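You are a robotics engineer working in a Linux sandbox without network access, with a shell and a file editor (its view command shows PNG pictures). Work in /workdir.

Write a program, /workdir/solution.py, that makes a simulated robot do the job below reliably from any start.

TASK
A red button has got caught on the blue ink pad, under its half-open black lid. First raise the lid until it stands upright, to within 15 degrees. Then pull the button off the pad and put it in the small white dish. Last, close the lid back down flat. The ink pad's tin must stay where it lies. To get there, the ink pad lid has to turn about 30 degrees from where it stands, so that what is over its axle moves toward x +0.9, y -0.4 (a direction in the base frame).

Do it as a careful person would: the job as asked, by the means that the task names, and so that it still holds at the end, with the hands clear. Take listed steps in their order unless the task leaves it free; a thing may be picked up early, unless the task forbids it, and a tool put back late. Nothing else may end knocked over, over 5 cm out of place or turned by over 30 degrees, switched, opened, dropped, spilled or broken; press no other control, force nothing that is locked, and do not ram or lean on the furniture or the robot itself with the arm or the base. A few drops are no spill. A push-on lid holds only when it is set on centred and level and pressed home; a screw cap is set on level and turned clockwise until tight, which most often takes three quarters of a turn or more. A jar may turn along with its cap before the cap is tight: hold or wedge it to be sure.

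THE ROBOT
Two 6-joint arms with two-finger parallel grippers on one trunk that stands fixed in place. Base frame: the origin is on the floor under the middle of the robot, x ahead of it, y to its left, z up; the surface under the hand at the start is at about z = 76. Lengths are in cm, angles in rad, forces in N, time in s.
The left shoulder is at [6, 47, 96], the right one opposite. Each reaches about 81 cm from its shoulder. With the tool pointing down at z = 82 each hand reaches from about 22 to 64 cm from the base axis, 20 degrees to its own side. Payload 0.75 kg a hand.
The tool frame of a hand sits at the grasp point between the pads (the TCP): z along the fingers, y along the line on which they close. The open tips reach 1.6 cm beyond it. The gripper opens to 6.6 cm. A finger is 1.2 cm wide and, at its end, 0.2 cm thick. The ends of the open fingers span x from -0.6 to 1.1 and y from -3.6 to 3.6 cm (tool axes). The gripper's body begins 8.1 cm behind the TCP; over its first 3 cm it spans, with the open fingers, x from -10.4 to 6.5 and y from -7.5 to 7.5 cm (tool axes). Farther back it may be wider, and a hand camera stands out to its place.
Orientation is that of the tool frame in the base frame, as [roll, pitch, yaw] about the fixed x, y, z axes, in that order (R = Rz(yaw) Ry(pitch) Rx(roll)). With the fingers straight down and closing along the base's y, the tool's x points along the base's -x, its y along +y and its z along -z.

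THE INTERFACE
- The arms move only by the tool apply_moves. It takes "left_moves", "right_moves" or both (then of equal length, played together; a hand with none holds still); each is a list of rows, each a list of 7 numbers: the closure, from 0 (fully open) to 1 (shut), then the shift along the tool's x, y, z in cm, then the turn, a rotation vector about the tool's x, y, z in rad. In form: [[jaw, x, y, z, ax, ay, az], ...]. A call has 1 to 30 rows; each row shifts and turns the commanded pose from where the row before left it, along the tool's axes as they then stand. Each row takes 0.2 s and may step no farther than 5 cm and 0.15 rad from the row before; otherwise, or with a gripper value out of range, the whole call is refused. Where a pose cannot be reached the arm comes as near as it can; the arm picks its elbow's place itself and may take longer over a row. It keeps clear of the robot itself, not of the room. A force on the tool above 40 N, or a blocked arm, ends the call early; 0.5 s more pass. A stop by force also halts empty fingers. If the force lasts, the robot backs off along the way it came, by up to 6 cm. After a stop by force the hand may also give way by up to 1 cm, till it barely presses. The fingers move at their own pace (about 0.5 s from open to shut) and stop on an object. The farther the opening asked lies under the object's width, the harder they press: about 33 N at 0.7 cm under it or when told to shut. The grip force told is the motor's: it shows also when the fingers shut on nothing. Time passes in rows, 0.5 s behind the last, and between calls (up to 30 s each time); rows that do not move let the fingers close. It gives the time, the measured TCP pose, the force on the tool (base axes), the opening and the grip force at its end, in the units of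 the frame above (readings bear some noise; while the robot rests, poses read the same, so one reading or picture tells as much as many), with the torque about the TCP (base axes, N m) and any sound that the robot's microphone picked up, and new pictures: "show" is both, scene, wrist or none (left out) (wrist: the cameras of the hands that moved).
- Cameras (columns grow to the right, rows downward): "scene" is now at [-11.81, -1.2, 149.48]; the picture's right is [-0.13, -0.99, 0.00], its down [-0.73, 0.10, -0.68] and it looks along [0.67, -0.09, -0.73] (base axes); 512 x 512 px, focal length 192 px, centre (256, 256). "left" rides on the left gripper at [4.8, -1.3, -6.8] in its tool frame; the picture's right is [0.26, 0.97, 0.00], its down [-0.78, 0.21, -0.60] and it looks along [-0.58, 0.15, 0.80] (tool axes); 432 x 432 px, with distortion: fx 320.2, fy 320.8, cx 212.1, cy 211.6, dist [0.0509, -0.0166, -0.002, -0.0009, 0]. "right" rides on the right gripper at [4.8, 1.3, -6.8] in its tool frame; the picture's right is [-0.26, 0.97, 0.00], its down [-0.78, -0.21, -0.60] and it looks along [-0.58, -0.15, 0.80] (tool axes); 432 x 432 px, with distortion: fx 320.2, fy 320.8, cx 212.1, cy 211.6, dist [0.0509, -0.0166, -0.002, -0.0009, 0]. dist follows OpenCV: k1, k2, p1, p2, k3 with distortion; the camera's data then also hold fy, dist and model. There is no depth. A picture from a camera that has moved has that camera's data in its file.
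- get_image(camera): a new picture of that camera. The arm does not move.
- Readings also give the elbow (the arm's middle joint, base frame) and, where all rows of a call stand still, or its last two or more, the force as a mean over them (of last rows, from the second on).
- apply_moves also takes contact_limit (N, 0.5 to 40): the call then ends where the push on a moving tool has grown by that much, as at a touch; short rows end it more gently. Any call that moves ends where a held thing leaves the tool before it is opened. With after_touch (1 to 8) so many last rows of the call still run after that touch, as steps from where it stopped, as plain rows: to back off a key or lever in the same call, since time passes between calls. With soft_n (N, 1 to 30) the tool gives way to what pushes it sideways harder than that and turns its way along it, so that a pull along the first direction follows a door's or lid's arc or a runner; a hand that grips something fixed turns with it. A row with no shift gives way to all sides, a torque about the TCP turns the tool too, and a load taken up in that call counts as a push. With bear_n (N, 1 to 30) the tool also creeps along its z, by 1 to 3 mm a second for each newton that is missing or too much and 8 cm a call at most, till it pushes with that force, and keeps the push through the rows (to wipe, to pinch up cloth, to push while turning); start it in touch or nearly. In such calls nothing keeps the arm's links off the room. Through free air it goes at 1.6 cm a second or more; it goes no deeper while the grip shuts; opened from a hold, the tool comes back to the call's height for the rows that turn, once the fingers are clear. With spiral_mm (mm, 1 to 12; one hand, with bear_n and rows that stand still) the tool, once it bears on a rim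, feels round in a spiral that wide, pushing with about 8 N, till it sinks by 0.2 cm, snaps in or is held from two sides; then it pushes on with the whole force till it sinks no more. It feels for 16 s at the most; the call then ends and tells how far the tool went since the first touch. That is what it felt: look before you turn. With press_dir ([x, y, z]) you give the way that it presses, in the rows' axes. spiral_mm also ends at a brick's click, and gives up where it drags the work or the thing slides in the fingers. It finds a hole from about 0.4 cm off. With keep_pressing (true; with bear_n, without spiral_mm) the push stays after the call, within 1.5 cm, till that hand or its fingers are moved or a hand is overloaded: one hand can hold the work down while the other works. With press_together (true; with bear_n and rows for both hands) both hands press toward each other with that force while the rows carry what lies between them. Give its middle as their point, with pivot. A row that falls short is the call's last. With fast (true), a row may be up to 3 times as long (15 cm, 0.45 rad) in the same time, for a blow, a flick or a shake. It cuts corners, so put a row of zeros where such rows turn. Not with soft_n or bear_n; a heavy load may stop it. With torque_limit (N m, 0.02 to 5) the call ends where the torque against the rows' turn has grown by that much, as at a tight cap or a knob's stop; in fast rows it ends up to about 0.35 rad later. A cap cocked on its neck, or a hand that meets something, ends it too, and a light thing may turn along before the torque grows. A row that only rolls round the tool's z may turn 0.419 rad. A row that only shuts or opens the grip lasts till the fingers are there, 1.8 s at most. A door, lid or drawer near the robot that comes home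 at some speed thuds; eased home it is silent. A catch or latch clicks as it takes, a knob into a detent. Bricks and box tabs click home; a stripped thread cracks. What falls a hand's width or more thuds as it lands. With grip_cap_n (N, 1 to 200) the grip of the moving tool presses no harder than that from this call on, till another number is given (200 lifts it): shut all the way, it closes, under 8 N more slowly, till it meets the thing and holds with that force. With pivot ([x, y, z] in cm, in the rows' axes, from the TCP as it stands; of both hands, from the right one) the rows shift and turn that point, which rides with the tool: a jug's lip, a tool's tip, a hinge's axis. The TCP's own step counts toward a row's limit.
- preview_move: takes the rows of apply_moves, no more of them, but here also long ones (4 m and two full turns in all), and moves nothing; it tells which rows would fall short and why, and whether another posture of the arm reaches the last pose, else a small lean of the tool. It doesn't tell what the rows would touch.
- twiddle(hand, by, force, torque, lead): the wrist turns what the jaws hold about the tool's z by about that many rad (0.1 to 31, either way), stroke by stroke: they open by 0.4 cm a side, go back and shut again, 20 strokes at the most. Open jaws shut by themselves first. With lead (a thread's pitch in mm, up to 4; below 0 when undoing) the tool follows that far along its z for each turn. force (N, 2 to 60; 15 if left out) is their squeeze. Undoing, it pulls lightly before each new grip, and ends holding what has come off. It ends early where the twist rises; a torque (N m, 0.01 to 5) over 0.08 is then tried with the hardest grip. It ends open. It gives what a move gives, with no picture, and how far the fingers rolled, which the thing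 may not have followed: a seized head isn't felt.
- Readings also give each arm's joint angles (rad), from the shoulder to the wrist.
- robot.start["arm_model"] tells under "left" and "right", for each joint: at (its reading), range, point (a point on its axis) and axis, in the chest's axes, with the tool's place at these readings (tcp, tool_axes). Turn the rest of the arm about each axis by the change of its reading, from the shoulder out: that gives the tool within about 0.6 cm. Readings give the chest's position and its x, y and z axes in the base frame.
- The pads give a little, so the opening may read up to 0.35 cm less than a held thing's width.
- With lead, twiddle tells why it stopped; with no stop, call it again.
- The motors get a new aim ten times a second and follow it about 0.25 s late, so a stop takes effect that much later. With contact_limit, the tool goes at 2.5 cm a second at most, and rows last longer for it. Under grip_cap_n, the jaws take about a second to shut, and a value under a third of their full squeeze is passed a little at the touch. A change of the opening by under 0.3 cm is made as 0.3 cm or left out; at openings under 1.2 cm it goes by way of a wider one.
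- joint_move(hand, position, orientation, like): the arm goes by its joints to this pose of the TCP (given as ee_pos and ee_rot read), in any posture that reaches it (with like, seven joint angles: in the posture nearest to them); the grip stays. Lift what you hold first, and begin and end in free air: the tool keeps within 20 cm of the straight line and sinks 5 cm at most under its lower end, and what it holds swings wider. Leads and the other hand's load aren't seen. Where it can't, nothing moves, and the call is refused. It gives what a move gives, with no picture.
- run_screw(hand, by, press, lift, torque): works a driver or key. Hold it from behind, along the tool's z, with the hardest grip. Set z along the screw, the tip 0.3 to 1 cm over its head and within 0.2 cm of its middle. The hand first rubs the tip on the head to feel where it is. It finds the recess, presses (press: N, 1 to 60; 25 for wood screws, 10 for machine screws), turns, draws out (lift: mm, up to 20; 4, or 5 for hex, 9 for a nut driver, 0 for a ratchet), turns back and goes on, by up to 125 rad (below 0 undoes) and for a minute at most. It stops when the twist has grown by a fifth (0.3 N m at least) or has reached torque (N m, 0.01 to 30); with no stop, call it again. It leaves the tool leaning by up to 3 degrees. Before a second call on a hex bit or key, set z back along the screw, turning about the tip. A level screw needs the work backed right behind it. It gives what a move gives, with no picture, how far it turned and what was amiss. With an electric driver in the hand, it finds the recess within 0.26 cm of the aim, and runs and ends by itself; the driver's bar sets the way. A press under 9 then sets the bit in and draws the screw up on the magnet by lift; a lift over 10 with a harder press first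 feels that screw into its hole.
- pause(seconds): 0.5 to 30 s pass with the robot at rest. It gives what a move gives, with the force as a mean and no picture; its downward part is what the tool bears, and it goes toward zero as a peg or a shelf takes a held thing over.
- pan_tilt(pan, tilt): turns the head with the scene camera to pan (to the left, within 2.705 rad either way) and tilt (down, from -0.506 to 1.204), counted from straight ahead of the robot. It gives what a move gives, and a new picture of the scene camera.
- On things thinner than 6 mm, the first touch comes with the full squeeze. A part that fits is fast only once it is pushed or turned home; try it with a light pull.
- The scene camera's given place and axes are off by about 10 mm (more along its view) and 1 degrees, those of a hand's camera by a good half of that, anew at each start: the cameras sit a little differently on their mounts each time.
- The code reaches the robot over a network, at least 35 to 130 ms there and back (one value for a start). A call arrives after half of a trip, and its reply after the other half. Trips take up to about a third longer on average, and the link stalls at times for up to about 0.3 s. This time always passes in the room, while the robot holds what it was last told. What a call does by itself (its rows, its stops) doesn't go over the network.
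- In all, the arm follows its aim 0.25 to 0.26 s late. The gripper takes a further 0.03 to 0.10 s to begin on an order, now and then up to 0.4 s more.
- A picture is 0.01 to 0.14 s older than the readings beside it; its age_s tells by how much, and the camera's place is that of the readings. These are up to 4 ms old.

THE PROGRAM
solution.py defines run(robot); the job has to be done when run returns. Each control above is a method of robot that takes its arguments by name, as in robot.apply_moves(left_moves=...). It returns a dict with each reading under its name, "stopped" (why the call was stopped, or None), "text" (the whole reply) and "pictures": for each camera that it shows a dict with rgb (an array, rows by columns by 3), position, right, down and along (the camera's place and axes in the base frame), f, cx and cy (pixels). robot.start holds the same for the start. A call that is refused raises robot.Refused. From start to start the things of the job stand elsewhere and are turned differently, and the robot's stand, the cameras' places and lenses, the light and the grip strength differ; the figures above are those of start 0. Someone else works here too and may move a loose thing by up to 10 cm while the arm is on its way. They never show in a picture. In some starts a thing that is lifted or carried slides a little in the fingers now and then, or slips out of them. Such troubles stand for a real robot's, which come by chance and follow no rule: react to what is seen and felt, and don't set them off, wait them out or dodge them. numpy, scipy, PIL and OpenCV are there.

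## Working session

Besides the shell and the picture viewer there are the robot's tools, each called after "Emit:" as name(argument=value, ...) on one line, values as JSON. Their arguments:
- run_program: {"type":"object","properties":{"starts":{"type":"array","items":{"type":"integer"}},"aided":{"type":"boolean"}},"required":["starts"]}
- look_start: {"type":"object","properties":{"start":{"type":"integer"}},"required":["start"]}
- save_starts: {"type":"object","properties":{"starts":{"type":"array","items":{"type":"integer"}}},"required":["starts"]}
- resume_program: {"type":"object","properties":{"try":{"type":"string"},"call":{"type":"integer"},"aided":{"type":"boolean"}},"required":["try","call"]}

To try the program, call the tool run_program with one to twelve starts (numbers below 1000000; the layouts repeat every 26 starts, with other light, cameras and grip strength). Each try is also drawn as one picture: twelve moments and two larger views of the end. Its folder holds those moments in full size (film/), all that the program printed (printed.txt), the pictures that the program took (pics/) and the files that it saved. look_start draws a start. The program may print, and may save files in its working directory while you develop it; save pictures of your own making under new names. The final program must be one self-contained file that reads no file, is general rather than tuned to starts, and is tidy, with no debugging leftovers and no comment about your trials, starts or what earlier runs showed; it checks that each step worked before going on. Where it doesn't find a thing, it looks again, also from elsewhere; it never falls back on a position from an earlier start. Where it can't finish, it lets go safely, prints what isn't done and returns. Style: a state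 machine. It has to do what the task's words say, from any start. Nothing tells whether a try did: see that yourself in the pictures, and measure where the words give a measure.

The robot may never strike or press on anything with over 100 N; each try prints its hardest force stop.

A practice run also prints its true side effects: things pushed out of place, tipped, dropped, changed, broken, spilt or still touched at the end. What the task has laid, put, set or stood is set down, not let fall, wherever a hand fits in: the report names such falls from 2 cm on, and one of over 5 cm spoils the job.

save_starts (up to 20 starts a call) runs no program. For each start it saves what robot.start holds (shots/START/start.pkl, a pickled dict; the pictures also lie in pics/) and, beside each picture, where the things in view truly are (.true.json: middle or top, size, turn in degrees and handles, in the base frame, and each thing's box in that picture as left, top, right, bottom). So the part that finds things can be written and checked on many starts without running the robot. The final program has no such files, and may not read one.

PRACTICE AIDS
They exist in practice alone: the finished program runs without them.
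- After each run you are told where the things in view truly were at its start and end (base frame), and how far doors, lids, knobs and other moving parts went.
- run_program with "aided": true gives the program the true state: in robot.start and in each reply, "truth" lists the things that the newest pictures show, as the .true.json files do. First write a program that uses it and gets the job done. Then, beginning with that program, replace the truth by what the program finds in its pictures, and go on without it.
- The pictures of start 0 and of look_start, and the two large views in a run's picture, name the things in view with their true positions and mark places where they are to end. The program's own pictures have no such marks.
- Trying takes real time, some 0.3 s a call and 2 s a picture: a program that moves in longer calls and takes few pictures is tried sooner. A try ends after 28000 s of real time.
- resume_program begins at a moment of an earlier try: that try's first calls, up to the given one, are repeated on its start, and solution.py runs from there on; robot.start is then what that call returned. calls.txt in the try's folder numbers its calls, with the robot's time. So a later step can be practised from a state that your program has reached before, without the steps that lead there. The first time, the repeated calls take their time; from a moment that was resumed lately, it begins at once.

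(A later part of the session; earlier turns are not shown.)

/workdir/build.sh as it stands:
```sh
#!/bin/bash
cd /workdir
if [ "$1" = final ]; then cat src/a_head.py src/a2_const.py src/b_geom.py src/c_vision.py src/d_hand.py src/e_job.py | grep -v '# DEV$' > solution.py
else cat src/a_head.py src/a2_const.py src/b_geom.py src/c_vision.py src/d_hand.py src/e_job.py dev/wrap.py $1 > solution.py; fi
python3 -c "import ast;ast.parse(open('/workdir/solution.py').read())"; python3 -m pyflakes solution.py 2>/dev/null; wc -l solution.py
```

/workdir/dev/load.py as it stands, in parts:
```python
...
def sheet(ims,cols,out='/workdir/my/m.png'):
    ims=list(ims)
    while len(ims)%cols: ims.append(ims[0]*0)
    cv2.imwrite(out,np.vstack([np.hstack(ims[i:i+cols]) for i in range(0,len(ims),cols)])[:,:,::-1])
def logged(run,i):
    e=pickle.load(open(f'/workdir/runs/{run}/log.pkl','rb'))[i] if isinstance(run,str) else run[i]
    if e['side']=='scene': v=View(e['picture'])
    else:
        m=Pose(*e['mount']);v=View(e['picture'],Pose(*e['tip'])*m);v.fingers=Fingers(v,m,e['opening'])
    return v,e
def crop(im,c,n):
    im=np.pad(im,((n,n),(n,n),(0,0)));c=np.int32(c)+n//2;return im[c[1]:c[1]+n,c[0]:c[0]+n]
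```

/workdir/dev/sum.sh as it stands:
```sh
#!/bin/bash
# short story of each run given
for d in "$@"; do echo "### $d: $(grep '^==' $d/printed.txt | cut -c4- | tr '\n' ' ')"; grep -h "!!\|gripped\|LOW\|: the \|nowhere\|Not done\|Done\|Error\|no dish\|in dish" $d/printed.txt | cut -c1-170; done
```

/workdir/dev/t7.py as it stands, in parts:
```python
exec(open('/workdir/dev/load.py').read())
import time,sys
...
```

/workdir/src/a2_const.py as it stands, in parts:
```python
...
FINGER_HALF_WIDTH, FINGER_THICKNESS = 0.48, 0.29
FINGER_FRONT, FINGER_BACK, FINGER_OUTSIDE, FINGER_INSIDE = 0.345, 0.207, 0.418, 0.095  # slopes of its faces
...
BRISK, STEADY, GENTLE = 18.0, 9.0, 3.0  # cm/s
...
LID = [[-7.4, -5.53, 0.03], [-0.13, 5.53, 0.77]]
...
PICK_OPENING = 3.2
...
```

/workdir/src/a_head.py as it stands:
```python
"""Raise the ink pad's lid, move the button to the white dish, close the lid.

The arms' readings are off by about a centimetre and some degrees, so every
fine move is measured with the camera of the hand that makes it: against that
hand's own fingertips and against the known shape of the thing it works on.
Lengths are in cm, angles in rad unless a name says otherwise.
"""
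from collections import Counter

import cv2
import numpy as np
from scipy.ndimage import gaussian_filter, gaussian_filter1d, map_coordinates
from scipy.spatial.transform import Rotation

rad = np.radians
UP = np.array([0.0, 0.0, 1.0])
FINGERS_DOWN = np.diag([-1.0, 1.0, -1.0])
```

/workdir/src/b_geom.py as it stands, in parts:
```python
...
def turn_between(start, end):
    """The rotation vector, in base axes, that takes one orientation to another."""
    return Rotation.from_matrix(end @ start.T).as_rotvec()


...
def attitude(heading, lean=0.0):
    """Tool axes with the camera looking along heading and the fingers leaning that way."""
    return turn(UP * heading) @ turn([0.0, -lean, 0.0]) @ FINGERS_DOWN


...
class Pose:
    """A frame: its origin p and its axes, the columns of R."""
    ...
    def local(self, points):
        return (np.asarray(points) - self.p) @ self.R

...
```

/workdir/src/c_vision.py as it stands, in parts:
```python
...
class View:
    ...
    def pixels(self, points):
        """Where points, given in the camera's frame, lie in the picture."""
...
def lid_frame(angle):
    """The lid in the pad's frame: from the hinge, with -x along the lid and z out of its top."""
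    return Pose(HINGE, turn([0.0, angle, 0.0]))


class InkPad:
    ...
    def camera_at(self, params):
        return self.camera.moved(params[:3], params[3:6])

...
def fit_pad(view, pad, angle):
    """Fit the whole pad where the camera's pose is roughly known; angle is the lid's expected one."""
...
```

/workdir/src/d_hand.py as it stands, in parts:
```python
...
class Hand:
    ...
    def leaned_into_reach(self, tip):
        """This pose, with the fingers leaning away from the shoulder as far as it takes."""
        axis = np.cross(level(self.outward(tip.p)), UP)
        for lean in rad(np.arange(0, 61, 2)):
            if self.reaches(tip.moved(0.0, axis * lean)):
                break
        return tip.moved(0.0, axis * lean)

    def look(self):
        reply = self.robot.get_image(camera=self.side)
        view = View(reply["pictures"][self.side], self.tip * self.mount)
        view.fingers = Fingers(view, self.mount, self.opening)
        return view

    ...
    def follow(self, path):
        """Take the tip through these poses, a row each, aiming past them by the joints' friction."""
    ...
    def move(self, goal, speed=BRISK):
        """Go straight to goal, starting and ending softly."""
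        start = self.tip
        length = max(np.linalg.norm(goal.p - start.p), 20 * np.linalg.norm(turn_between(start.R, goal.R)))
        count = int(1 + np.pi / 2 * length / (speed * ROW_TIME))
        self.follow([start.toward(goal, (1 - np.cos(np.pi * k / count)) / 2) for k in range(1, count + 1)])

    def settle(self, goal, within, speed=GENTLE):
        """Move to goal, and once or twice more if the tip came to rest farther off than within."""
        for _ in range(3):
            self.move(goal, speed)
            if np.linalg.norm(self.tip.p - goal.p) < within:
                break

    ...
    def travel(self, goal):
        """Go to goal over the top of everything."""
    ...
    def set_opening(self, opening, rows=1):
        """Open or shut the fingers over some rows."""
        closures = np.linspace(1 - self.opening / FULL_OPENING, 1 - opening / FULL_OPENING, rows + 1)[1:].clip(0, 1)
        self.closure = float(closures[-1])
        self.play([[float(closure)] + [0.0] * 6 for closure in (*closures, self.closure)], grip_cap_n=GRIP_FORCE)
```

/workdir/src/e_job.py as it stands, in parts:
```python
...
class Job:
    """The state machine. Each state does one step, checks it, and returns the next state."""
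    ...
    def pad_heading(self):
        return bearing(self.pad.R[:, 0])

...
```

Emit:
run_program(starts=[2,4,7,13,17,21], aided=true)

```text
start 2: the program ran to its end; ended at 129 s after 69 calls; force stops 0; side effects: none; picture: runs/012_start2/film.png
truly, at the start (base frame, cm): ink pad lid middle [42.6, -6.0, 80.3], turned to 59.7 degrees (shut 0.0, open 180.0); button middle [40.8, -3.8, 77.4], turned 101.0 degrees; bead dish top [49.5, 11.3, 77.0], turned -90.0 degrees; white bead dish middle [49.5, 11.3, 77.8], turned -90.0 degrees; ink pad middle [40.5, -5.0, 76.6], turned -115.0 degrees; coral floss skein middle [49.5, 36.2, 76.7], turned -92.0 degrees; small findings box lid middle [60.1, -9.8, 78.1], turned 137.0 degrees; teal floss skein middle [51.9, 36.0, 76.7], turned -89.0 degrees; small findings box middle [60.1, -9.8, 77.3], turned 137.0 degrees; yellow floss skein middle [54.3, 35.8, 76.7], turned -90.0 degrees; floss tray middle [54.5, 36.0, 77.1], turned -90.0 degrees; seed bead organiser lid middle [67.8, -1.0, 78.6], turned to -0.0 degrees (shut 0.0, open 180.0); seed bead organiser middle [67.9, -1.0, 77.5], turned 47.0 degrees
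truly, at the end (base frame, cm): ink pad lid middle [40.5, -4.9, 77.4], turned to -0.0 degrees (shut 0.0, open 180.0); button middle [49.1, 11.6, 77.2], turned 76.0 degrees; bead dish top [49.7, 11.5, 77.0], turned -90.0 degrees; coral floss skein middle [49.5, 36.2, 76.7], turned -92.0 degrees; teal floss skein middle [51.9, 36.0, 76.7], turned -89.0 degrees; yellow floss skein middle [54.3, 35.8, 76.7], turned -90.0 degrees; floss tray middle [54.5, 36.0, 77.1], turned -90.0 degrees; ink pad middle [40.6, -4.9, 76.6], turned -115.0 degrees; white bead dish middle [49.7, 11.5, 77.8], turned -90.0 degrees; tailor's chalk middle [56.2, -44.3, 76.3], turned -55.0 degrees; small findings box lid middle [60.1, -9.8, 78.1], turned 137.0 degrees; small findings box middle [60.1, -9.8, 77.3], turned 137.0 degrees
truly, parts that move: ink pad lid turns from 0 (shut) to 180 (open) degrees: 59.7 at the start, -0 to 93.8 on the way, -0 at the end; seed bead organiser lid turns from 0 (shut) to 180 (open) degrees: -0 at the start, -0 to -0 on the way, -0 at the end; cut bead organiser lid turns from 0 (shut) to 180 (open) degrees: -0 at the start, -0 to -0 on the way, -0 at the end

start 4: the program ran to its end; ended at 150 s after 77 calls; force stops 0; side effects: none; picture: runs/012_start4/film.png
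truly, at the start (base frame, cm): ink pad lid middle [42.6, -1.0, 80.3], turned to 59.7 degrees (shut 0.0, open 180.0); button middle [41.6, 2.1, 77.4], turned -173.0 degrees; bead dish top [49.5, 16.3, 77.0], turned -90.0 degrees; ink pad middle [40.5, 0.0, 76.6], turned -115.0 degrees; white bead dish middle [49.5, 16.3, 77.8], turned -90.0 degrees; small findings box lid middle [60.1, -4.8, 78.1], turned 137.0 degrees; small findings box middle [60.1, -4.8, 77.3], turned 137.0 degrees; coral floss skein middle [49.5, 41.2, 76.7], turned -92.0 degrees; teal floss skein middle [51.9, 41.0, 76.7], turned -89.0 degrees; yellow floss skein middle [54.3, 40.8, 76.7], turned -90.0 degrees; black felt sheet middle [67.4, -4.8, 76.4], turned -90.0 degrees; floss tray middle [54.5, 41.0, 77.1], turned -90.0 degrees; seed bead organiser lid middle [67.8, 4.0, 78.6], turned to -0.0 degrees (shut 0.0, open 180.0); cut bead organiser lid middle [69.7, -17.3, 78.6], turned to -0.0 degrees (shut 0.0, open 180.0)
truly, at the end (base frame, cm): ink pad lid middle [41.0, -0.9, 77.4], turned to -0.0 degrees (shut 0.0, open 180.0); button middle [49.4, 16.8, 77.2], turned 174.0 degrees; bead dish top [49.7, 16.5, 77.0], turned -90.0 degrees; coral floss skein middle [49.5, 41.2, 76.7], turned -92.0 degrees; white bead dish middle [49.7, 16.5, 77.8], turned -90.0 degrees; teal floss skein middle [51.9, 41.0, 76.7], turned -89.0 degrees; yellow floss skein middle [54.3, 40.8, 76.7], turned -90.0 degrees; tailor's chalk middle [56.2, -39.3, 76.3], turned -55.0 degrees; floss tray middle [54.5, 41.0, 77.1], turned -90.0 degrees; ink pad middle [41.0, -0.9, 76.6], turned -113.0 degrees
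truly, parts that move: ink pad lid turns from 0 (shut) to 180 (open) degrees: 59.7 at the start, -0 to 94.5 on the way, -0 at the end; seed bead organiser lid turns from 0 (shut) to 180 (open) degrees: -0 at the start, -0 to -0 on the way, -0 at the end; cut bead organiser lid turns from 0 (shut) to 180 (open) degrees: -0 at the start, -0 to -0 on the way, -0 at the end

start 7: the program ran to its end; ended at 152 s after 83 calls; force stops 0; side effects: none; picture: runs/012_start7/film.png
truly, at the start (base frame, cm): ink pad lid middle [42.6, -16.0, 80.3], turned to 59.7 degrees (shut 0.0, open 180.0); button middle [38.5, -17.2, 77.4], turned 154.0 degrees; bead dish top [49.5, 1.3, 77.0], turned -90.0 degrees; white bead dish middle [49.5, 1.3, 77.8], turned -90.0 degrees; ink pad middle [40.5, -15.0, 76.6], turned -115.0 degrees; coral floss skein middle [49.5, 26.2, 76.7], turned -92.0 degrees; teal floss skein middle [51.9, 26.0, 76.7], turned -89.0 degrees; yellow floss skein middle [54.3, 25.8, 76.7], turned -90.0 degrees; floss tray middle [54.5, 26.0, 77.1], turned -90.0 degrees
truly, at the end (base frame, cm): ink pad lid middle [40.3, -15.3, 77.4], turned to -0.0 degrees (shut 0.0, open 180.0); button middle [49.5, 1.4, 77.2], turned -136.0 degrees; bead dish top [49.5, 1.3, 77.0], turned -90.0 degrees; ink pad middle [40.3, -15.3, 76.6], turned -115.0 degrees; coral floss skein middle [49.5, 26.2, 76.7], turned -92.0 degrees; teal floss skein middle [51.9, 26.0, 76.7], turned -89.0 degrees; yellow floss skein middle [54.3, 25.8, 76.7], turned -90.0 degrees; floss tray middle [54.5, 26.0, 77.1], turned -90.0 degrees; small hoop inner ring middle [55.0, 45.5, 76.5], turned -90.0 degrees; small hoop outer ring middle [55.7, 45.5, 76.5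], turned -90.0 degrees; small findings box lid middle [60.1, -19.8, 78.1], turned 137.0 degrees; small findings box middle [60.1, -19.8, 77.3], turned 137.0 degrees; white bead dish middle [49.5, 1.3, 77.8], turned -90.0 degrees; tailor's chalk middle [56.2, -54.3, 76.3], turned -55.0 degrees
truly, parts that move: ink pad lid turns from 0 (shut) to 180 (open) degrees: 59.7 at the start, -0 to 95.7 on the way, -0 at the end; small hoop thumbscrew turns from 0 (shut) to 1440 (open) degrees: 0 at the start, 0 to 0 on the way, 0 at the end; seed bead organiser lid turns from 0 (shut) to 180 (open) degrees: -0 at the start, -0 to -0 on the way, -0 at the end; cut bead organiser lid turns from 0 (shut) to 180 (open) degrees: -0 at the start, -0 to -0 on the way, -0 at the end; light box power button slides from 0 (shut) to 2 (open) mm: -0 at the start, -0 to -0 on the way, -0 at the end

start 13: the program ran to its end; ended at 127 s after 70 calls; force stops 0; side effects: none; picture: runs/012_start13/film.png
truly, at the start (base frame, cm): ink pad lid middle [42.6, -6.0, 80.3], turned to 59.7 degrees (shut 0.0, open 180.0); button middle [42.1, -2.9, 77.4], turned -139.0 degrees; bead dish top [49.5, 11.3, 77.0], turned -90.0 degrees; white bead dish middle [49.5, 11.3, 77.8], turned -90.0 degrees; ink pad middle [40.5, -5.0, 76.6], turned -115.0 degrees; coral floss skein middle [49.5, 36.2, 76.7], turned -92.0 degrees; teal floss skein middle [51.9, 36.0, 76.7], turned -89.0 degrees; yellow floss skein middle [54.3, 35.8, 76.7], turned -90.0 degrees; floss tray middle [54.5, 36.0, 77.1], turned -90.0 degrees; small findings box lid middle [60.1, -9.8, 78.1], turned 137.0 degrees
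truly, at the end (base frame, cm): ink pad lid middle [40.5, -5.3, 77.4], turned to -0.0 degrees (shut 0.0, open 180.0); button middle [49.9, 12.5, 77.2], turned 0.0 degrees; bead dish top [49.5, 11.3, 77.0], turned -90.0 degrees; coral floss skein middle [49.5, 36.2, 76.7], turned -92.0 degrees; teal floss skein middle [51.9, 36.0, 76.7], turned -89.0 degrees; yellow floss skein middle [54.3, 35.8, 76.7], turned -90.0 degrees; floss tray middle [54.5, 36.0, 77.1], turned -90.0 degrees; ink pad middle [40.5, -5.3, 76.6], turned -114.0 degrees; white bead dish middle [49.5, 11.3, 77.8], turned -90.0 degrees; tailor's chalk middle [56.2, -44.3, 76.3], turned -55.0 degrees; small findings box lid middle [60.1, -9.8, 78.1], turned 137.0 degrees
truly, parts that move: ink pad lid turns from 0 (shut) to 180 (open) degrees: 59.7 at the start, -0 to 93 on the way, -0 at the end; seed bead organiser lid turns from 0 (shut) to 180 (open) degrees: -0 at the start, -0 to -0 on the way, -0 at the end; cut bead organiser lid turns from 0 (shut) to 180 (open) degrees: -0 at the start, -0 to -0 on the way, -0 at the end

start 17: the program ran to its end; ended at 130 s after 70 calls; force stops 0; side effects: none; picture: runs/012_start17/film.png
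truly, at the start (base frame, cm): ink pad lid middle [42.6, -1.0, 80.3], turned to 59.7 degrees (shut 0.0, open 180.0); button middle [40.1, 2.5, 77.4], turned -95.0 degrees; bead dish top [49.5, 16.3, 77.0], turned -90.0 degrees; ink pad middle [40.5, 0.0, 76.6], turned -115.0 degrees; white bead dish middle [49.5, 16.3, 77.8], turned -90.0 degrees; small findings box lid middle [60.1, -4.9, 78.1], turned 137.0 degrees; small findings box middle [60.1, -4.9, 77.3], turned 137.0 degrees
truly, at the end (base frame, cm): ink pad lid middle [40.5, 0.0, 77.4], turned to -0.0 degrees (shut 0.0, open 180.0); button middle [49.0, 16.0, 77.2], turned -113.0 degrees; bead dish top [49.3, 16.1, 77.0], turned -90.0 degrees; coral floss skein middle [49.5, 41.2, 76.7], turned -92.0 degrees; white bead dish middle [49.3, 16.1, 77.8], turned -90.0 degrees; teal floss skein middle [51.9, 41.0, 76.7], turned -89.0 degrees; yellow floss skein middle [54.3, 40.8, 76.7], turned -90.0 degrees; floss tray middle [54.5, 41.0, 77.1], turned -90.0 degrees; tailor's chalk middle [56.2, -39.4, 76.3], turned -55.0 degrees
truly, parts that move: ink pad lid turns from 0 (shut) to 180 (open) degrees: 59.7 at the start, -0 to 93.9 on the way, -0 at the end; seed bead organiser lid turns from 0 (shut) to 180 (open) degrees: -0 at the start, -0 to -0 on the way, -0 at the end; cut bead organiser lid turns from 0 (shut) to 180 (open) degrees: -0 at the start, -0 to -0 on the way, -0 at the end

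start 21: the program ran to its end; ended at 127 s after 70 calls; force stops 0; side effects: none; picture: runs/012_start21/film.png
truly, at the start (base frame, cm): ink pad lid middle [42.6, -16.0, 80.3], turned to 59.7 degrees (shut 0.0, open 180.0); button middle [37.2, -17.5, 77.4], turned 173.0 degrees; bead dish top [49.5, 1.3, 77.0], turned -90.0 degrees; white bead dish middle [49.5, 1.3, 77.8], turned -90.0 degrees; ink pad middle [40.5, -15.0, 76.6], turned -115.0 degrees; coral floss skein middle [49.5, 26.2, 76.7], turned -92.0 degrees; teal floss skein middle [51.9, 26.0, 76.7], turned -89.0 degrees; yellow floss skein middle [54.3, 25.8, 76.7], turned -90.0 degrees; floss tray middle [54.5, 26.0, 77.1], turned -90.0 degrees
truly, at the end (base frame, cm): ink pad lid middle [40.8, -14.6, 77.4], turned to -0.0 degrees (shut 0.0, open 180.0); bead dish top [49.5, 1.3, 77.0], turned -90.0 degrees; ink pad middle [40.8, -14.6, 76.6], turned -116.0 degrees; coral floss skein middle [49.5, 26.2, 76.7], turned -92.0 degrees; teal floss skein middle [51.9, 26.0, 76.7], turned -89.0 degrees; yellow floss skein middle [54.3, 25.8, 76.7], turned -90.0 degrees; floss tray middle [54.5, 26.0, 77.1], turned -90.0 degrees; small hoop inner ring middle [55.0, 45.5, 76.5], turned -90.0 degrees; small hoop outer ring middle [55.7, 45.5, 76.5], turned -90.0 degrees; small findings box lid middle [60.1, -19.9, 78.1], turned 137.0 degrees; small findings box middle [60.1, -19.9, 77.3], turned 137.0 degrees; white bead dish middle [49.5, 1.3, 77.8], turned -90.0 degrees; tailor's chalk middle [56.2, -54.4, 76.3], turned -55.0 degrees; small hoop thumbscrew middle [61.1, 46.5, 76.5], turned to 0.0 degrees (shut 0.0, open 1440.0)
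truly, parts that move: ink pad lid turns from 0 (shut) to 180 (open) degrees: 59.7 at the start, -0 to 101.3 on the way, -0 at the end; small hoop thumbscrew turns from 0 (shut) to 1440 (open) degrees: 0 at the start, 0 to 0 on the way, 0 at the end; seed bead organiser lid turns from 0 (shut) to 180 (open) degrees: -0 at the start, -0 to -0 on the way, -0 at the end; cut bead organiser lid turns from 0 (shut) to 180 (open) degrees: -0 at the start, -0 to -0 on the way, -0 at the end
```

```bash
cd /workdir && dev/sum.sh runs/012_*
```

```text
### runs/012_start13: calibrate find_pad raise_lid raise_lid find_dish grasp carry set_down recover find_button close_lid close_lid withdraw 
      LOW left lean 12.0 touch [42.59 -2.61 77.37] tip [42.59 -2.72 77.52] button in tip frame [0.31 0.11 0.08]
      gripped 2.09 [42.71 -2.62 77.53] [-5  8  4]
   !! call 50 stopped in row 4 (left hand): the held thing left the tool; the commanded pose is now the measured one
set_down: the left hand was stopped: stopped in row 4 (left hand): the held thing left the tool; the commanded pose is now the measured one
      in dish? [ 0.3   1.14 -1.9 ]
   !! call 64 heard: thud
Done.
### runs/012_start17: calibrate find_pad raise_lid raise_lid find_dish grasp carry set_down find_button close_lid close_lid withdraw 
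      LOW left lean 0.0 touch [40.26  3.01 77.11] tip [40.22  3.06 77.33] button in tip frame [ 0.04 -0.02  0.09]
      gripped 2.05 [40.17  3.06 77.32] [-5  4  5]
      in dish? [-0.32 -0.18 -1.9 ]
   !! call 64 heard: thud
Done.
### runs/012_start2: calibrate find_pad raise_lid raise_lid find_dish grasp carry carry set_down find_button close_lid close_lid withdraw 
      LOW left lean 12.0 touch [40.79 -4.87 77.37] tip [40.83 -4.7  77.51] button in tip frame [ 0.26 -0.21  0.1 ]
      gripped 2.05 [40.9  -4.64 77.53] [-15  24   4]
      in dish? [-0.55  0.2  -1.9 ]
   !! call 63 heard: thud
Done.
### runs/012_start21: calibrate find_pad raise_lid raise_lid find_dish grasp carry set_down find_button close_lid close_lid withdraw 
      LOW right lean 0.0 touch [ 37.08 -16.12  77.53] tip [ 37.24 -15.91  77.61] button in tip frame [ 0.07 -0.19 -0.05]
      gripped 2.07 [ 37.23 -15.97  77.63] [-2 -2  7]
      in dish? [ 0.01 -0.03 -1.9 ]
   !! call 64 heard: thud
Done.
### runs/012_start4: calibrate find_pad raise_lid raise_lid raise_lid find_dish grasp carry set_down find_button close_lid close_lid withdraw 
      LOW left lean 6.0 touch [42.37  0.89 77.3 ] tip [42.43  0.88 77.47] button in tip frame [0.26 0.   0.03]
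      gripped 2.06 [42.48  0.98 77.47] [-12  18   3]
      in dish? [-0.31  0.3  -1.9 ]
   !! call 71 heard: thud
Done.
### runs/012_start7: calibrate find_pad raise_lid raise_lid find_dish grasp carry set_down find_button close_lid close_lid withdraw 
      LOW right lean 0.0 touch [ 38.69 -17.9   77.08] tip [ 38.78 -17.94  77.41] button in tip frame [0.23 0.01 0.06]
      gripped 2.05 [ 38.77 -17.92  77.4 ] [-1 -1  4]
      in dish? [ 0.06  0.1  -1.9 ]
   !! call 77 heard: thud
Done.
```

```bash
cd /workdir && f() { sed -e 's/ lag \[[^]]*\] ways \[[^]]*\]//' | cut -c1-150; }; sed -n '/== find_pad/,/== find_dish/p' runs/012_start4/printed.txt | f; echo; sed -n '/== raise_lid/,/== find_dish/p' runs/012_start21/printed.txt | f;  grep -n "truth ink pad\|==" runs/012_start21/printed.txt | tail -22 | f
```

```text
== find_pad
    pic 2 call 7 scene t 10.5
        r 16 at [29.98  4.22 87.95] err [ 0.07  0.15 -0.55] [-0.3 -0.6  0.1] open 6.6 F [-14 -32  -4]
    pic 3 call 9 right t None
      pad fit 0.96 331 [-2.86 -0.43  0.04] [ 2.83 -4.7   4.1  59.75]
      pad [40.3  -2.21 76.  ] -29.7 righting [0.   0.   0.38] [ 0.32 -5.47 -0.  ]
      button fit 1.0 90 [42.13 -0.43 76.82] [-0.46  0.89]
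== raise_lid
        r 10 at [37.33 -0.54 81.61] err [ 0.03 -0.05 -0.08] [ 0.2 -0.  -0.3] open 3.18 F [-1 -2  4]
        r  6 at [38.97 -1.43 81.84] err [-0.06  0.05  0.15] [-0.1  0.  -0.5] open 3.18 F [-14 -20   3]
   ## truth ink pad lid [45.0, -2.2, 80.5] None None 88.5
   ## truth button [42.2, 1.6, 77.4] -172.0 0 None
   ## truth ink pad [41.1, -0.5, 76.6] -114.0 0 None
        r 21 at [43.48 -4.01 82.88] err [-0.02  0.02  0.2 ] [-0.5  0.3 -0.1] open 3.18 F [-18 -25   1]
   ## truth ink pad lid [44.0, -1.8, 80.5] None None 71.2
        r  3 at [40.54 -2.98 82.2 ] err [-0.35 -0.43 -0.48] [-1.4  0.9 -0.2] open 3.18 F [20 30 -3]
        r  3 at [40.31 -3.28 87.12] err [-0.24 -0.31 -0.38] [-0.3  0.2 -0.2] open 3.18 F [-2 -4 -8]
        r  5 at [31.56  3.   88.66] err [-0.06  0.25  0.16] [ 0.2 -0.2  0.1] open 3.18 F [-16 -30  -5]
    pic 4 call 18 right t None
      pad fit 0.92 315 [-0.82  0.15 -0.33] [ 0.36 -0.45 -1.36 70.91]
      pad [41.06 -2.45 76.  ] -28.4 righting [0.   0.   0.08] [ 0.42 -6.04 -0.  ]
== raise_lid
        r 10 at [39.32 -1.62 82.48] err [ 0.16 -0.19  0.19] [-0.1  0.  -0.1] open 3.18 F [0 1 5]
        r  5 at [40.9  -2.46 82.13] err [-0.03 -0.08 -0.16] [-0.2  0.4  0.2] open 3.18 F [-17 -25   1]
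   ## truth ink pad lid [45.4, -2.4, 80.5] None None 94.2
   ## truth button [42.2, 1.6, 77.4] -171.0 0 None
   ## truth ink pad [41.1, -0.6, 76.6] -113.0 0 None
        r 15 at [44.2  -4.24 82.65] err [-0.1  -0.04 -0.03] [-0.1  0.4  0. ] open 3.18 F [-21 -26   0]
        r  3 at [41.65 -2.68 82.51] err [-0.01  0.1  -0.17] [-0.  -0.2 -0.2] open 3.18 F [21 30 -3]
        r  3 at [41.52 -2.78 87.24] err [-0.13 -0.1  -0.26] [-0.3  0.3  0.2] open 3.18 F [ -1  -3 -10]
        r  5 at [32.19  2.19 88.73] err [-0.06 -0.1   0.23] [-0.1 -0.1 -0.1] open 3.18 F [ 3  6 -6]
    pic 5 call 27 right t None
      pad fit 0.91 312 [-0.07  0.01 -0.05] [-0.11 -0.16 -0.19 93.17]
      pad [41.13 -2.43 76.  ] -28.2 righting [0.   0.   0.05] [ 0.24 -6.12  0.01]
== raise_lid
== find_dish

== raise_lid
        r  8 at [ 37.   -11.81  81.55] err [-0.17 -0.   -0.09] [-0.3  0.3 -0.3] open 3.18 F [1 2 4]
        r  6 at [ 39.18 -12.54  81.96] err [0.22 0.14 0.32] [ 0.1 -0.5  0.2] open 3.18 F [-10 -11   3]
   ## truth ink pad lid [45.0, -17.1, 80.4] None None 99.4
   ## truth button [37.3, -17.5, 77.4] 172.0 0 None
   ## truth ink pad [40.6, -15.0, 76.6] -115.0 0 None
        r 21 at [ 43.73 -15.05  82.65] err [ 0.07 -0.06 -0.03] [-0.1 -0.   0.1] open 3.18 F [-8 -8  2]
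        r  3 at [ 40.96 -13.67  82.58] err [-0.  -0.  -0.1] [-0.2 -0.   0. ] open 3.18 F [11 12 -6]
        r  3 at [ 40.78 -13.79  87.83] err [-0.17 -0.12  0.33] [ 0.2 -0.2 -0.2] open 3.18 F [ 1 -1 -8]
        r  5 at [31.61 -8.83 88.76] err [0.24 0.13 0.26] [ 0.2 -0.5  0.3] open 3.18 F [ 4  3 -6]
    pic 4 call 18 right t None
      pad fit 0.89 306 [ 0.07  0.26 -0.1 ] [-0.73  0.01  0.01 98.03]
      pad [ 40.22 -13.48  76.  ] -26.2 righting [0.   0.   0.11] [-4.16  4.12 -0.01]
== raise_lid
== find_dish
5:   ## truth ink pad [40.5, -15.0, 76.6] -115.0 0 None
12:== find_pad
19:== raise_lid
22:   ## truth ink pad lid [45.0, -17.1, 80.4] None None 99.4
24:   ## truth ink pad [40.6, -15.0, 76.6] -115.0 0 None
32:== raise_lid
33:== find_dish
37:== grasp
58:   ## truth ink pad lid [45.0, -17.1, 80.4] None None 99.5
60:   ## truth ink pad lid [45.1, -17.1, 80.4] None None 99.7
62:   ## truth ink pad [40.6, -15.0, 76.6] -116.0 0 None
67:   ## truth ink pad lid [45.1, -17.1, 80.4] None None 100.2
68:   ## truth ink pad [40.7, -14.9, 76.6] -116.0 0 None
69:   ## truth ink pad lid [45.3, -16.8, 80.3] None None 101.3
71:   ## truth ink pad [40.8, -14.6, 76.6] -116.0 0 None
75:== carry
81:== set_down
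95:== find_button
102:== close_lid
111:   ## truth ink pad lid [40.8, -14.6, 77.4] None None -0.0
114:== close_lid
120:== withdraw
```

```bash
cd /workdir && ls runs/012_start4/film runs/012_start4/pics | head -40; sed -n 8,20p runs/012_start4/calls.txt
```

```text
runs/012_start4/film:
00_0s.png
01_10s.png
02_28s.png
03_41s.png
04_53s.png
05_61s.png
06_77s.png
07_91s.png
08_103s.png
09_117s.png
10_137s.png
11_150s.png

runs/012_start4/pics:
000_left.json
000_left.png
000_right.json
000_right.png
000_scene.json
000_scene.png
006_left.json
006_left.png
007_right.json
007_right.png
008_scene.json
008_scene.png
010_right.json
010_right.png
022_right.json
022_right.png
034_right.json
034_right.png
037_scene.json
037_scene.png
040_left.json
040_left.png
045_left.json
045_left.png
047_left.json
8 14.6 s apply_moves
9 14.7 s get_image
10 18.4 s apply_moves
11 21.2 s apply_moves
12 23.3 s apply_moves
13 28.4 s apply_moves
14 29.8 s apply_moves
15 31.2 s apply_moves
16 33.1 s apply_moves
17 34.5 s apply_moves
18 34.6 s get_image
19 38.6 s apply_moves
20 41.5 s apply_moves
```

View /workdir/runs/012_start4/film.png

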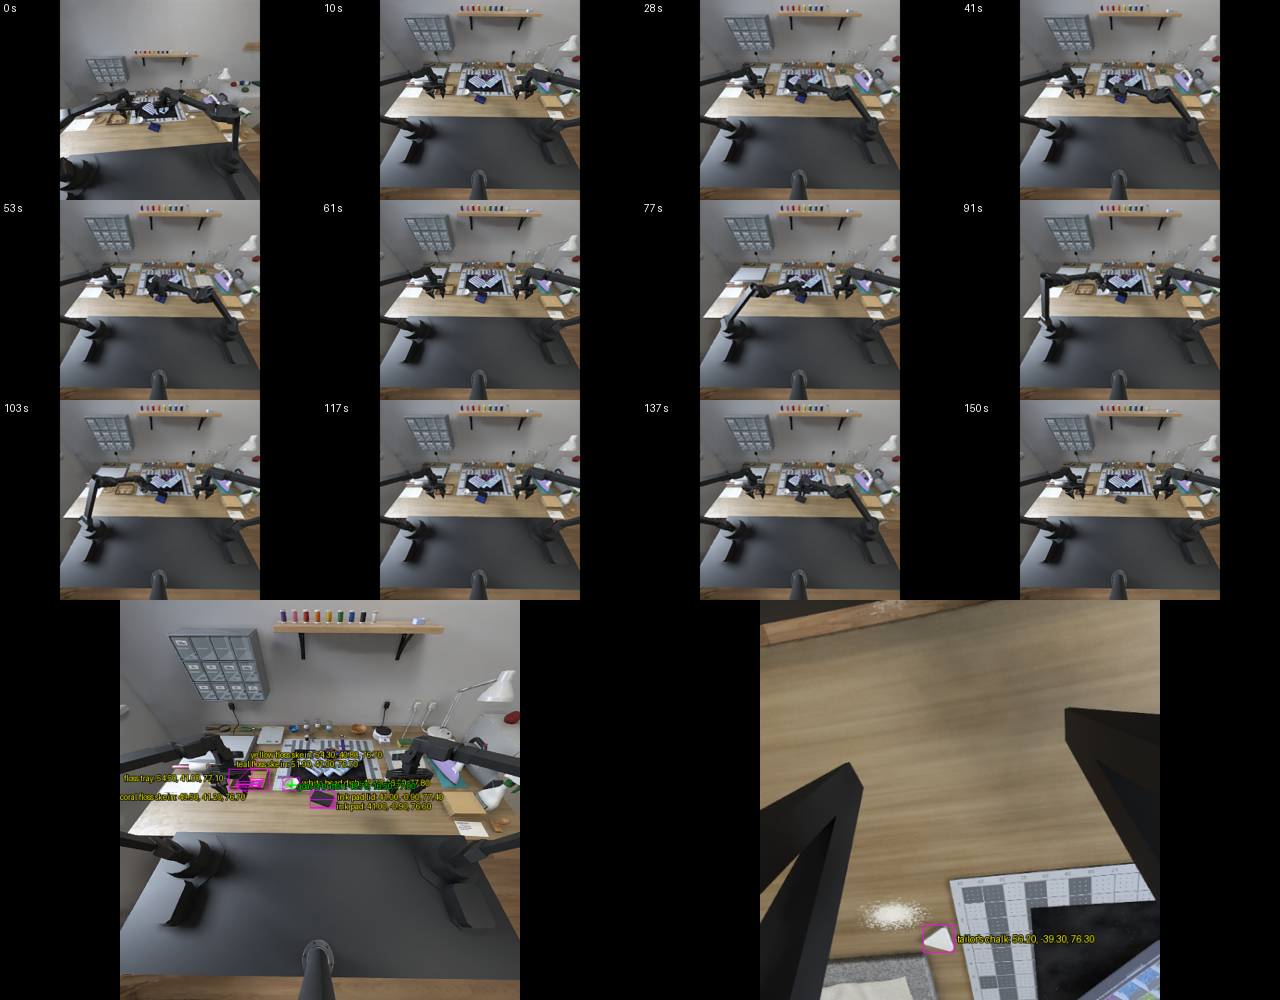

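```bash
cd /workdir && cat > dev/x_side.py <<'E'

def push_lid(self, hand, angle):
    other = [h for h in self.hands if h is not hand][0]
    axes = attitude(self.pad_heading(), np.arctan(FINGER_FRONT))
    def against(angle, gap=0.0):
        rim, lower = lid_frame(angle).place([[LID[0][0], 0, 0], [LID[0][0] + 1.5, 0, 0]])
        place = [min(rim[0], lower[0]) - FINGER_HALF_WIDTH - gap, 0.0, rim[2] - 1.5]
        return hand.leaned_into_reach(Pose(self.pad.place(place), axes))
    hand.set_opening(PICK_OPENING)
    hand.move(against(self.lid, 3.0), STEADY)
    hand.settle(against(self.lid, 1.0), 0.5)
    other.travel(Pose(self.pad.place([1.0, 13, 7.5]), attitude(self.pad_heading() - rad(90), rad(40))))
    other.look(); hand.look()
    print("leans", [np.degrees(turn_between(axes, against(a).R)).round() for a in (self.lid, angle)])
    hand.follow([against(self.lid, 0.5)] + [against(now) for now in np.arange(self.lid, angle, rad(2))] + [against(angle)] * 2)
    other.look(); hand.look()
    hand.move(against(angle, 3.0), STEADY)
    other.look(); hand.look()
    raise SystemError
Job.push_lid = push_lid
E
./build.sh dev/x_side.py
```

```text
1251 solution.py
```

Emit:
run_program(starts=[4], aided=true)

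```text
start 4: the program ran to its end; ended at 37 s after 22 calls; force stops 0; side effects: none; picture: runs/013_start4/film.png
truly, at the start (base frame, cm): ink pad lid middle [42.6, -1.0, 80.3], turned to 59.7 degrees (shut 0.0, open 180.0); button middle [41.6, 2.1, 77.4], turned -173.0 degrees; bead dish top [49.5, 16.3, 77.0], turned -90.0 degrees; ink pad middle [40.5, 0.0, 76.6], turned -115.0 degrees; white bead dish middle [49.5, 16.3, 77.8], turned -90.0 degrees; small findings box lid middle [60.1, -4.8, 78.1], turned 137.0 degrees; small findings box middle [60.1, -4.8, 77.3], turned 137.0 degrees; coral floss skein middle [49.5, 41.2, 76.7], turned -92.0 degrees; teal floss skein middle [51.9, 41.0, 76.7], turned -89.0 degrees; yellow floss skein middle [54.3, 40.8, 76.7], turned -90.0 degrees; black felt sheet middle [67.4, -4.8, 76.4], turned -90.0 degrees; floss tray middle [54.5, 41.0, 77.1], turned -90.0 degrees; seed bead organiser lid middle [67.8, 4.0, 78.6], turned to -0.0 degrees (shut 0.0, open 180.0); cut bead organiser lid middle [69.7, -17.3, 78.6], turned to -0.0 degrees (shut 0.0, open 180.0)
truly, at the end (base frame, cm): ink pad lid middle [44.8, -2.0, 80.5], turned to 95.0 degrees (shut 0.0, open 180.0); button middle [41.6, 2.1, 77.4], turned -173.0 degrees; bead dish top [49.5, 16.3, 77.0], turned -90.0 degrees; ink pad middle [40.5, 0.0, 76.6], turned -115.0 degrees; white bead dish middle [49.5, 16.3, 77.8], turned -90.0 degrees; small findings box lid middle [60.1, -4.8, 78.1], turned 137.0 degrees; small findings box middle [60.1, -4.8, 77.3], turned 137.0 degrees; seed bead organiser lid middle [67.8, 4.0, 78.6], turned to -0.0 degrees (shut 0.0, open 180.0); seed bead organiser middle [67.9, 4.0, 77.5],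 turned 47.0 degrees; black felt sheet middle [67.4, -4.8, 76.4], turned -90.0 degrees; grid mat middle [70.8, -5.0, 76.1], turned -90.0 degrees; coral floss skein middle [49.5, 41.2, 76.7], turned -92.0 degrees; teal floss skein middle [51.9, 41.0, 76.7], turned -89.0 degrees; yellow floss skein middle [54.3, 40.8, 76.7], turned -90.0 degrees; floss tray middle [54.5, 41.0, 77.1], turned -90.0 degrees; cut bead organiser lid middle [69.7, -17.3, 78.6], turned to -0.0 degrees (shut 0.0, open 180.0)
truly, parts that move: ink pad lid turns from 0 (shut) to 180 (open) degrees: 59.7 at the start, 59.7 to 95 on the way, 95 at the end; seed bead organiser lid turns from 0 (shut) to 180 (open) degrees: -0 at the start, -0 to -0 on the way, -0 at the end; cut bead organiser lid turns from 0 (shut) to 180 (open) degrees: -0 at the start, -0 to -0 on the way, -0 at the end
```

```bash
cd /workdir && sed -n '/== raise_lid/,/Traceback/p' runs/013_start4/printed.txt | cut -c1-170; cat > dev/pics.py <<'E'
exec(open('/workdir/dev/load.py').read())
import sys
L=pickle.load(open(f'/workdir/runs/{sys.argv[1]}/log.pkl','rb')); ims=[]
for i in map(int,sys.argv[3:]):
    im=cv2.resize((255*(L[i]['picture']['rgb']/255.)**.65).astype(np.uint8),(432,432)); cv2.putText(im,str(i),(5,20),0,.7,(255,0,0),2); ims.append(im)
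sheet(ims,int(sys.argv[2]))
E
python3 dev/pics.py 013_start4 3 4 6 8 5 7 9
```

```text
== raise_lid
        r 10 at [37.29 -0.56 81.52] err [ 0.01 -0.03 -0.17] [ 0.1  0.  -0.5] lag [  2 -10  -7   1   3   0] ways [-1  1  1 -1 -1  1] open 3.18 F [4 9 5]
        r  6 at [39.05 -1.29 81.81] err [0.03 0.24 0.12] [0.3 0.1 0.2] lag [ 3 31 -4  5  9  0] ways [-1 -1 -1 -1 -1 -1] open 3.18 F [-4 -7 -7]
        l 27 at [47.42  8.42 87.03] err [-0.18 -0.13 -0.47] [0.2 0.8 0.3] lag [-1 -8  8  5  0  2] ways [ 0  1 -1  1  1 -1] open 6.6 F [-26  13   0]
        l  2 at [47.63  8.47 83.59] err [ 0.02 -0.08  0.09] [ 0.3 -0.  -0.1] lag [  2  -5 -22  -2  17  11] ways [-1  1  1  1 -1 -1] open 6.6 F [ 5 -2  5]
    pic 4 call 15 left t None
    pic 5 call 16 right t None
leans [array([0., 0., 0.]), array([0., 0., 0.])]
   ## truth ink pad lid [44.8, -2.0, 80.5] None None 94.9
        r 21 at [43.47 -4.16 82.51] err [-0.02 -0.09 -0.17] [-0.2  0.2 -0.1] lag [ 2 -6 -3  3  5  1] ways [-1  1 -1 -1  0 -1] open 3.18 F [-5 -5  2]
    pic 6 call 18 left t None
    pic 7 call 19 right t None
   ## truth ink pad lid [44.8, -2.0, 80.5] None None 95.0
        r  3 at [40.76 -2.62 82.33] err [-0.12 -0.03 -0.35] [-0.4  0.1 -0.2] lag [ -2  40 -15  -1   5   1] ways [ 1 -1  1  0  0  1] open 3.18 F [20 30 -3]
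    pic 8 call 21 left t None
    pic 9 call 22 right t None
Traceback (most recent call last):
```

View /workdir/my/m.png

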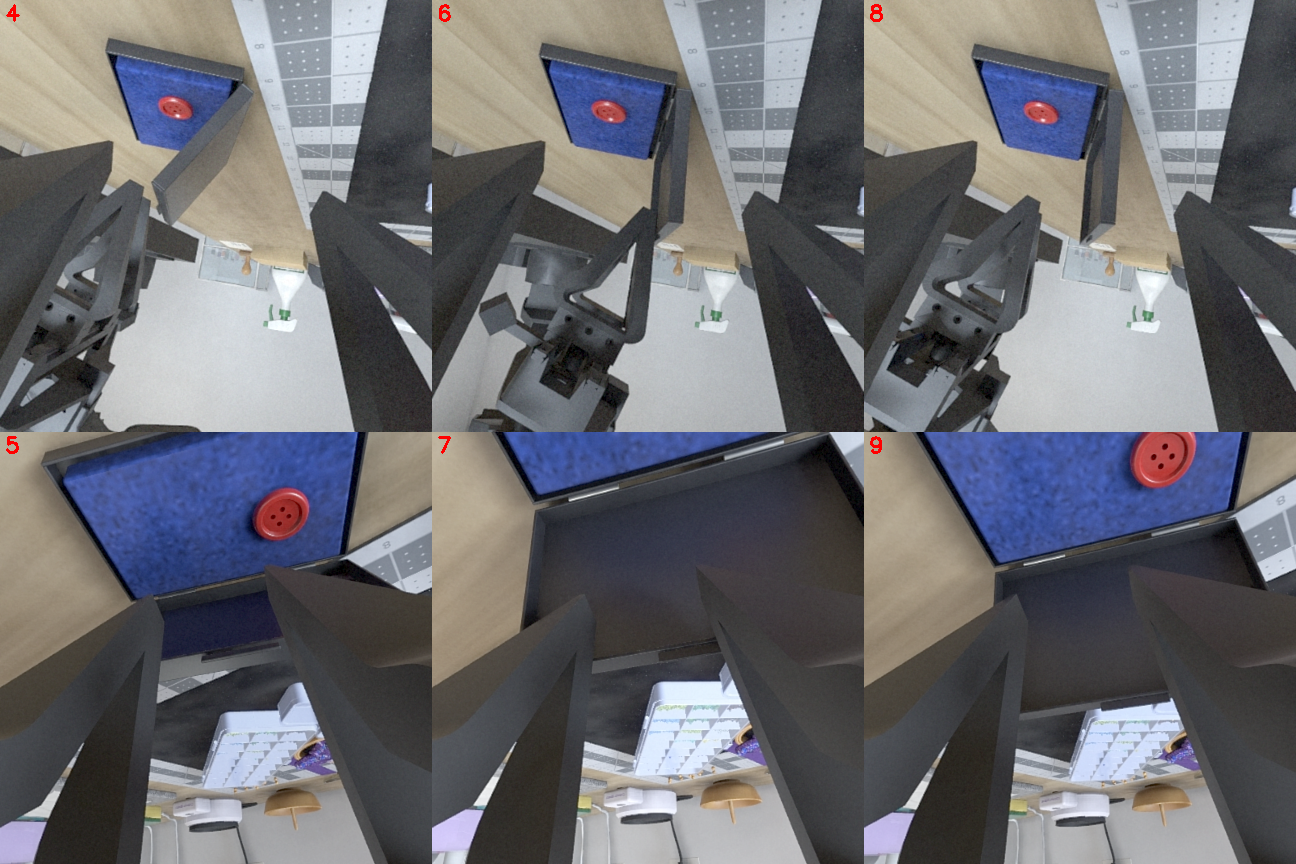

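```bash
cd /workdir && cat > dev/t9.py <<'E'
exec(open('/workdir/dev/load.py').read())
L=pickle.load(open('/workdir/runs/013_start4/log.pkl','rb'));ims=[]
for i,c,ang in ((4,(165,205),60),(6,(235,230),95),(8,(235,230),95),(5,(240,222),60),(7,(255,220),95),(9,(265,272),95),(3,None,60)):
    v,e=logged(L,i); pad=Pose(*L[4]['pad']); f=fit_pad(v,pad,rad(ang)); cam=f.model.camera_at(f.params); lid=lid_frame(f.params[6])
    print(i,round(f.support,2),np.degrees(f.params[6]))
    P=lambda p: v.pixels(cam.local(lid.place(p)))
    c=P([-7.4,0,.4]); z=4; n=108
    im=cv2.resize(crop((255*(e['picture']['rgb']/255.)**.5).astype(np.uint8),c,n),None,fx=z,fy=z,interpolation=cv2.INTER_CUBIC); o=np.int32(c)-n//2
    for y in (-2,-1,0,1,2):
        for zz in (.03,.77): cv2.circle(im,tuple(np.int32((P([-7.4,y,zz])-o+.5)*z)),2,(0,255,0) if zz<.1 else (255,0,0),-1)
    ims.append(im)
sheet(ims,4)
E
python3 dev/t9.py
```

```text
4 0.87 64.56867543908699
6 0.88 95.17014728556636
8 0.99 95.01409594188769
5 0.95 137.49401112093523
7 0.83 93.88863882159197
9 0.82 94.8176078469282
3 0.96 59.8058025511636
```

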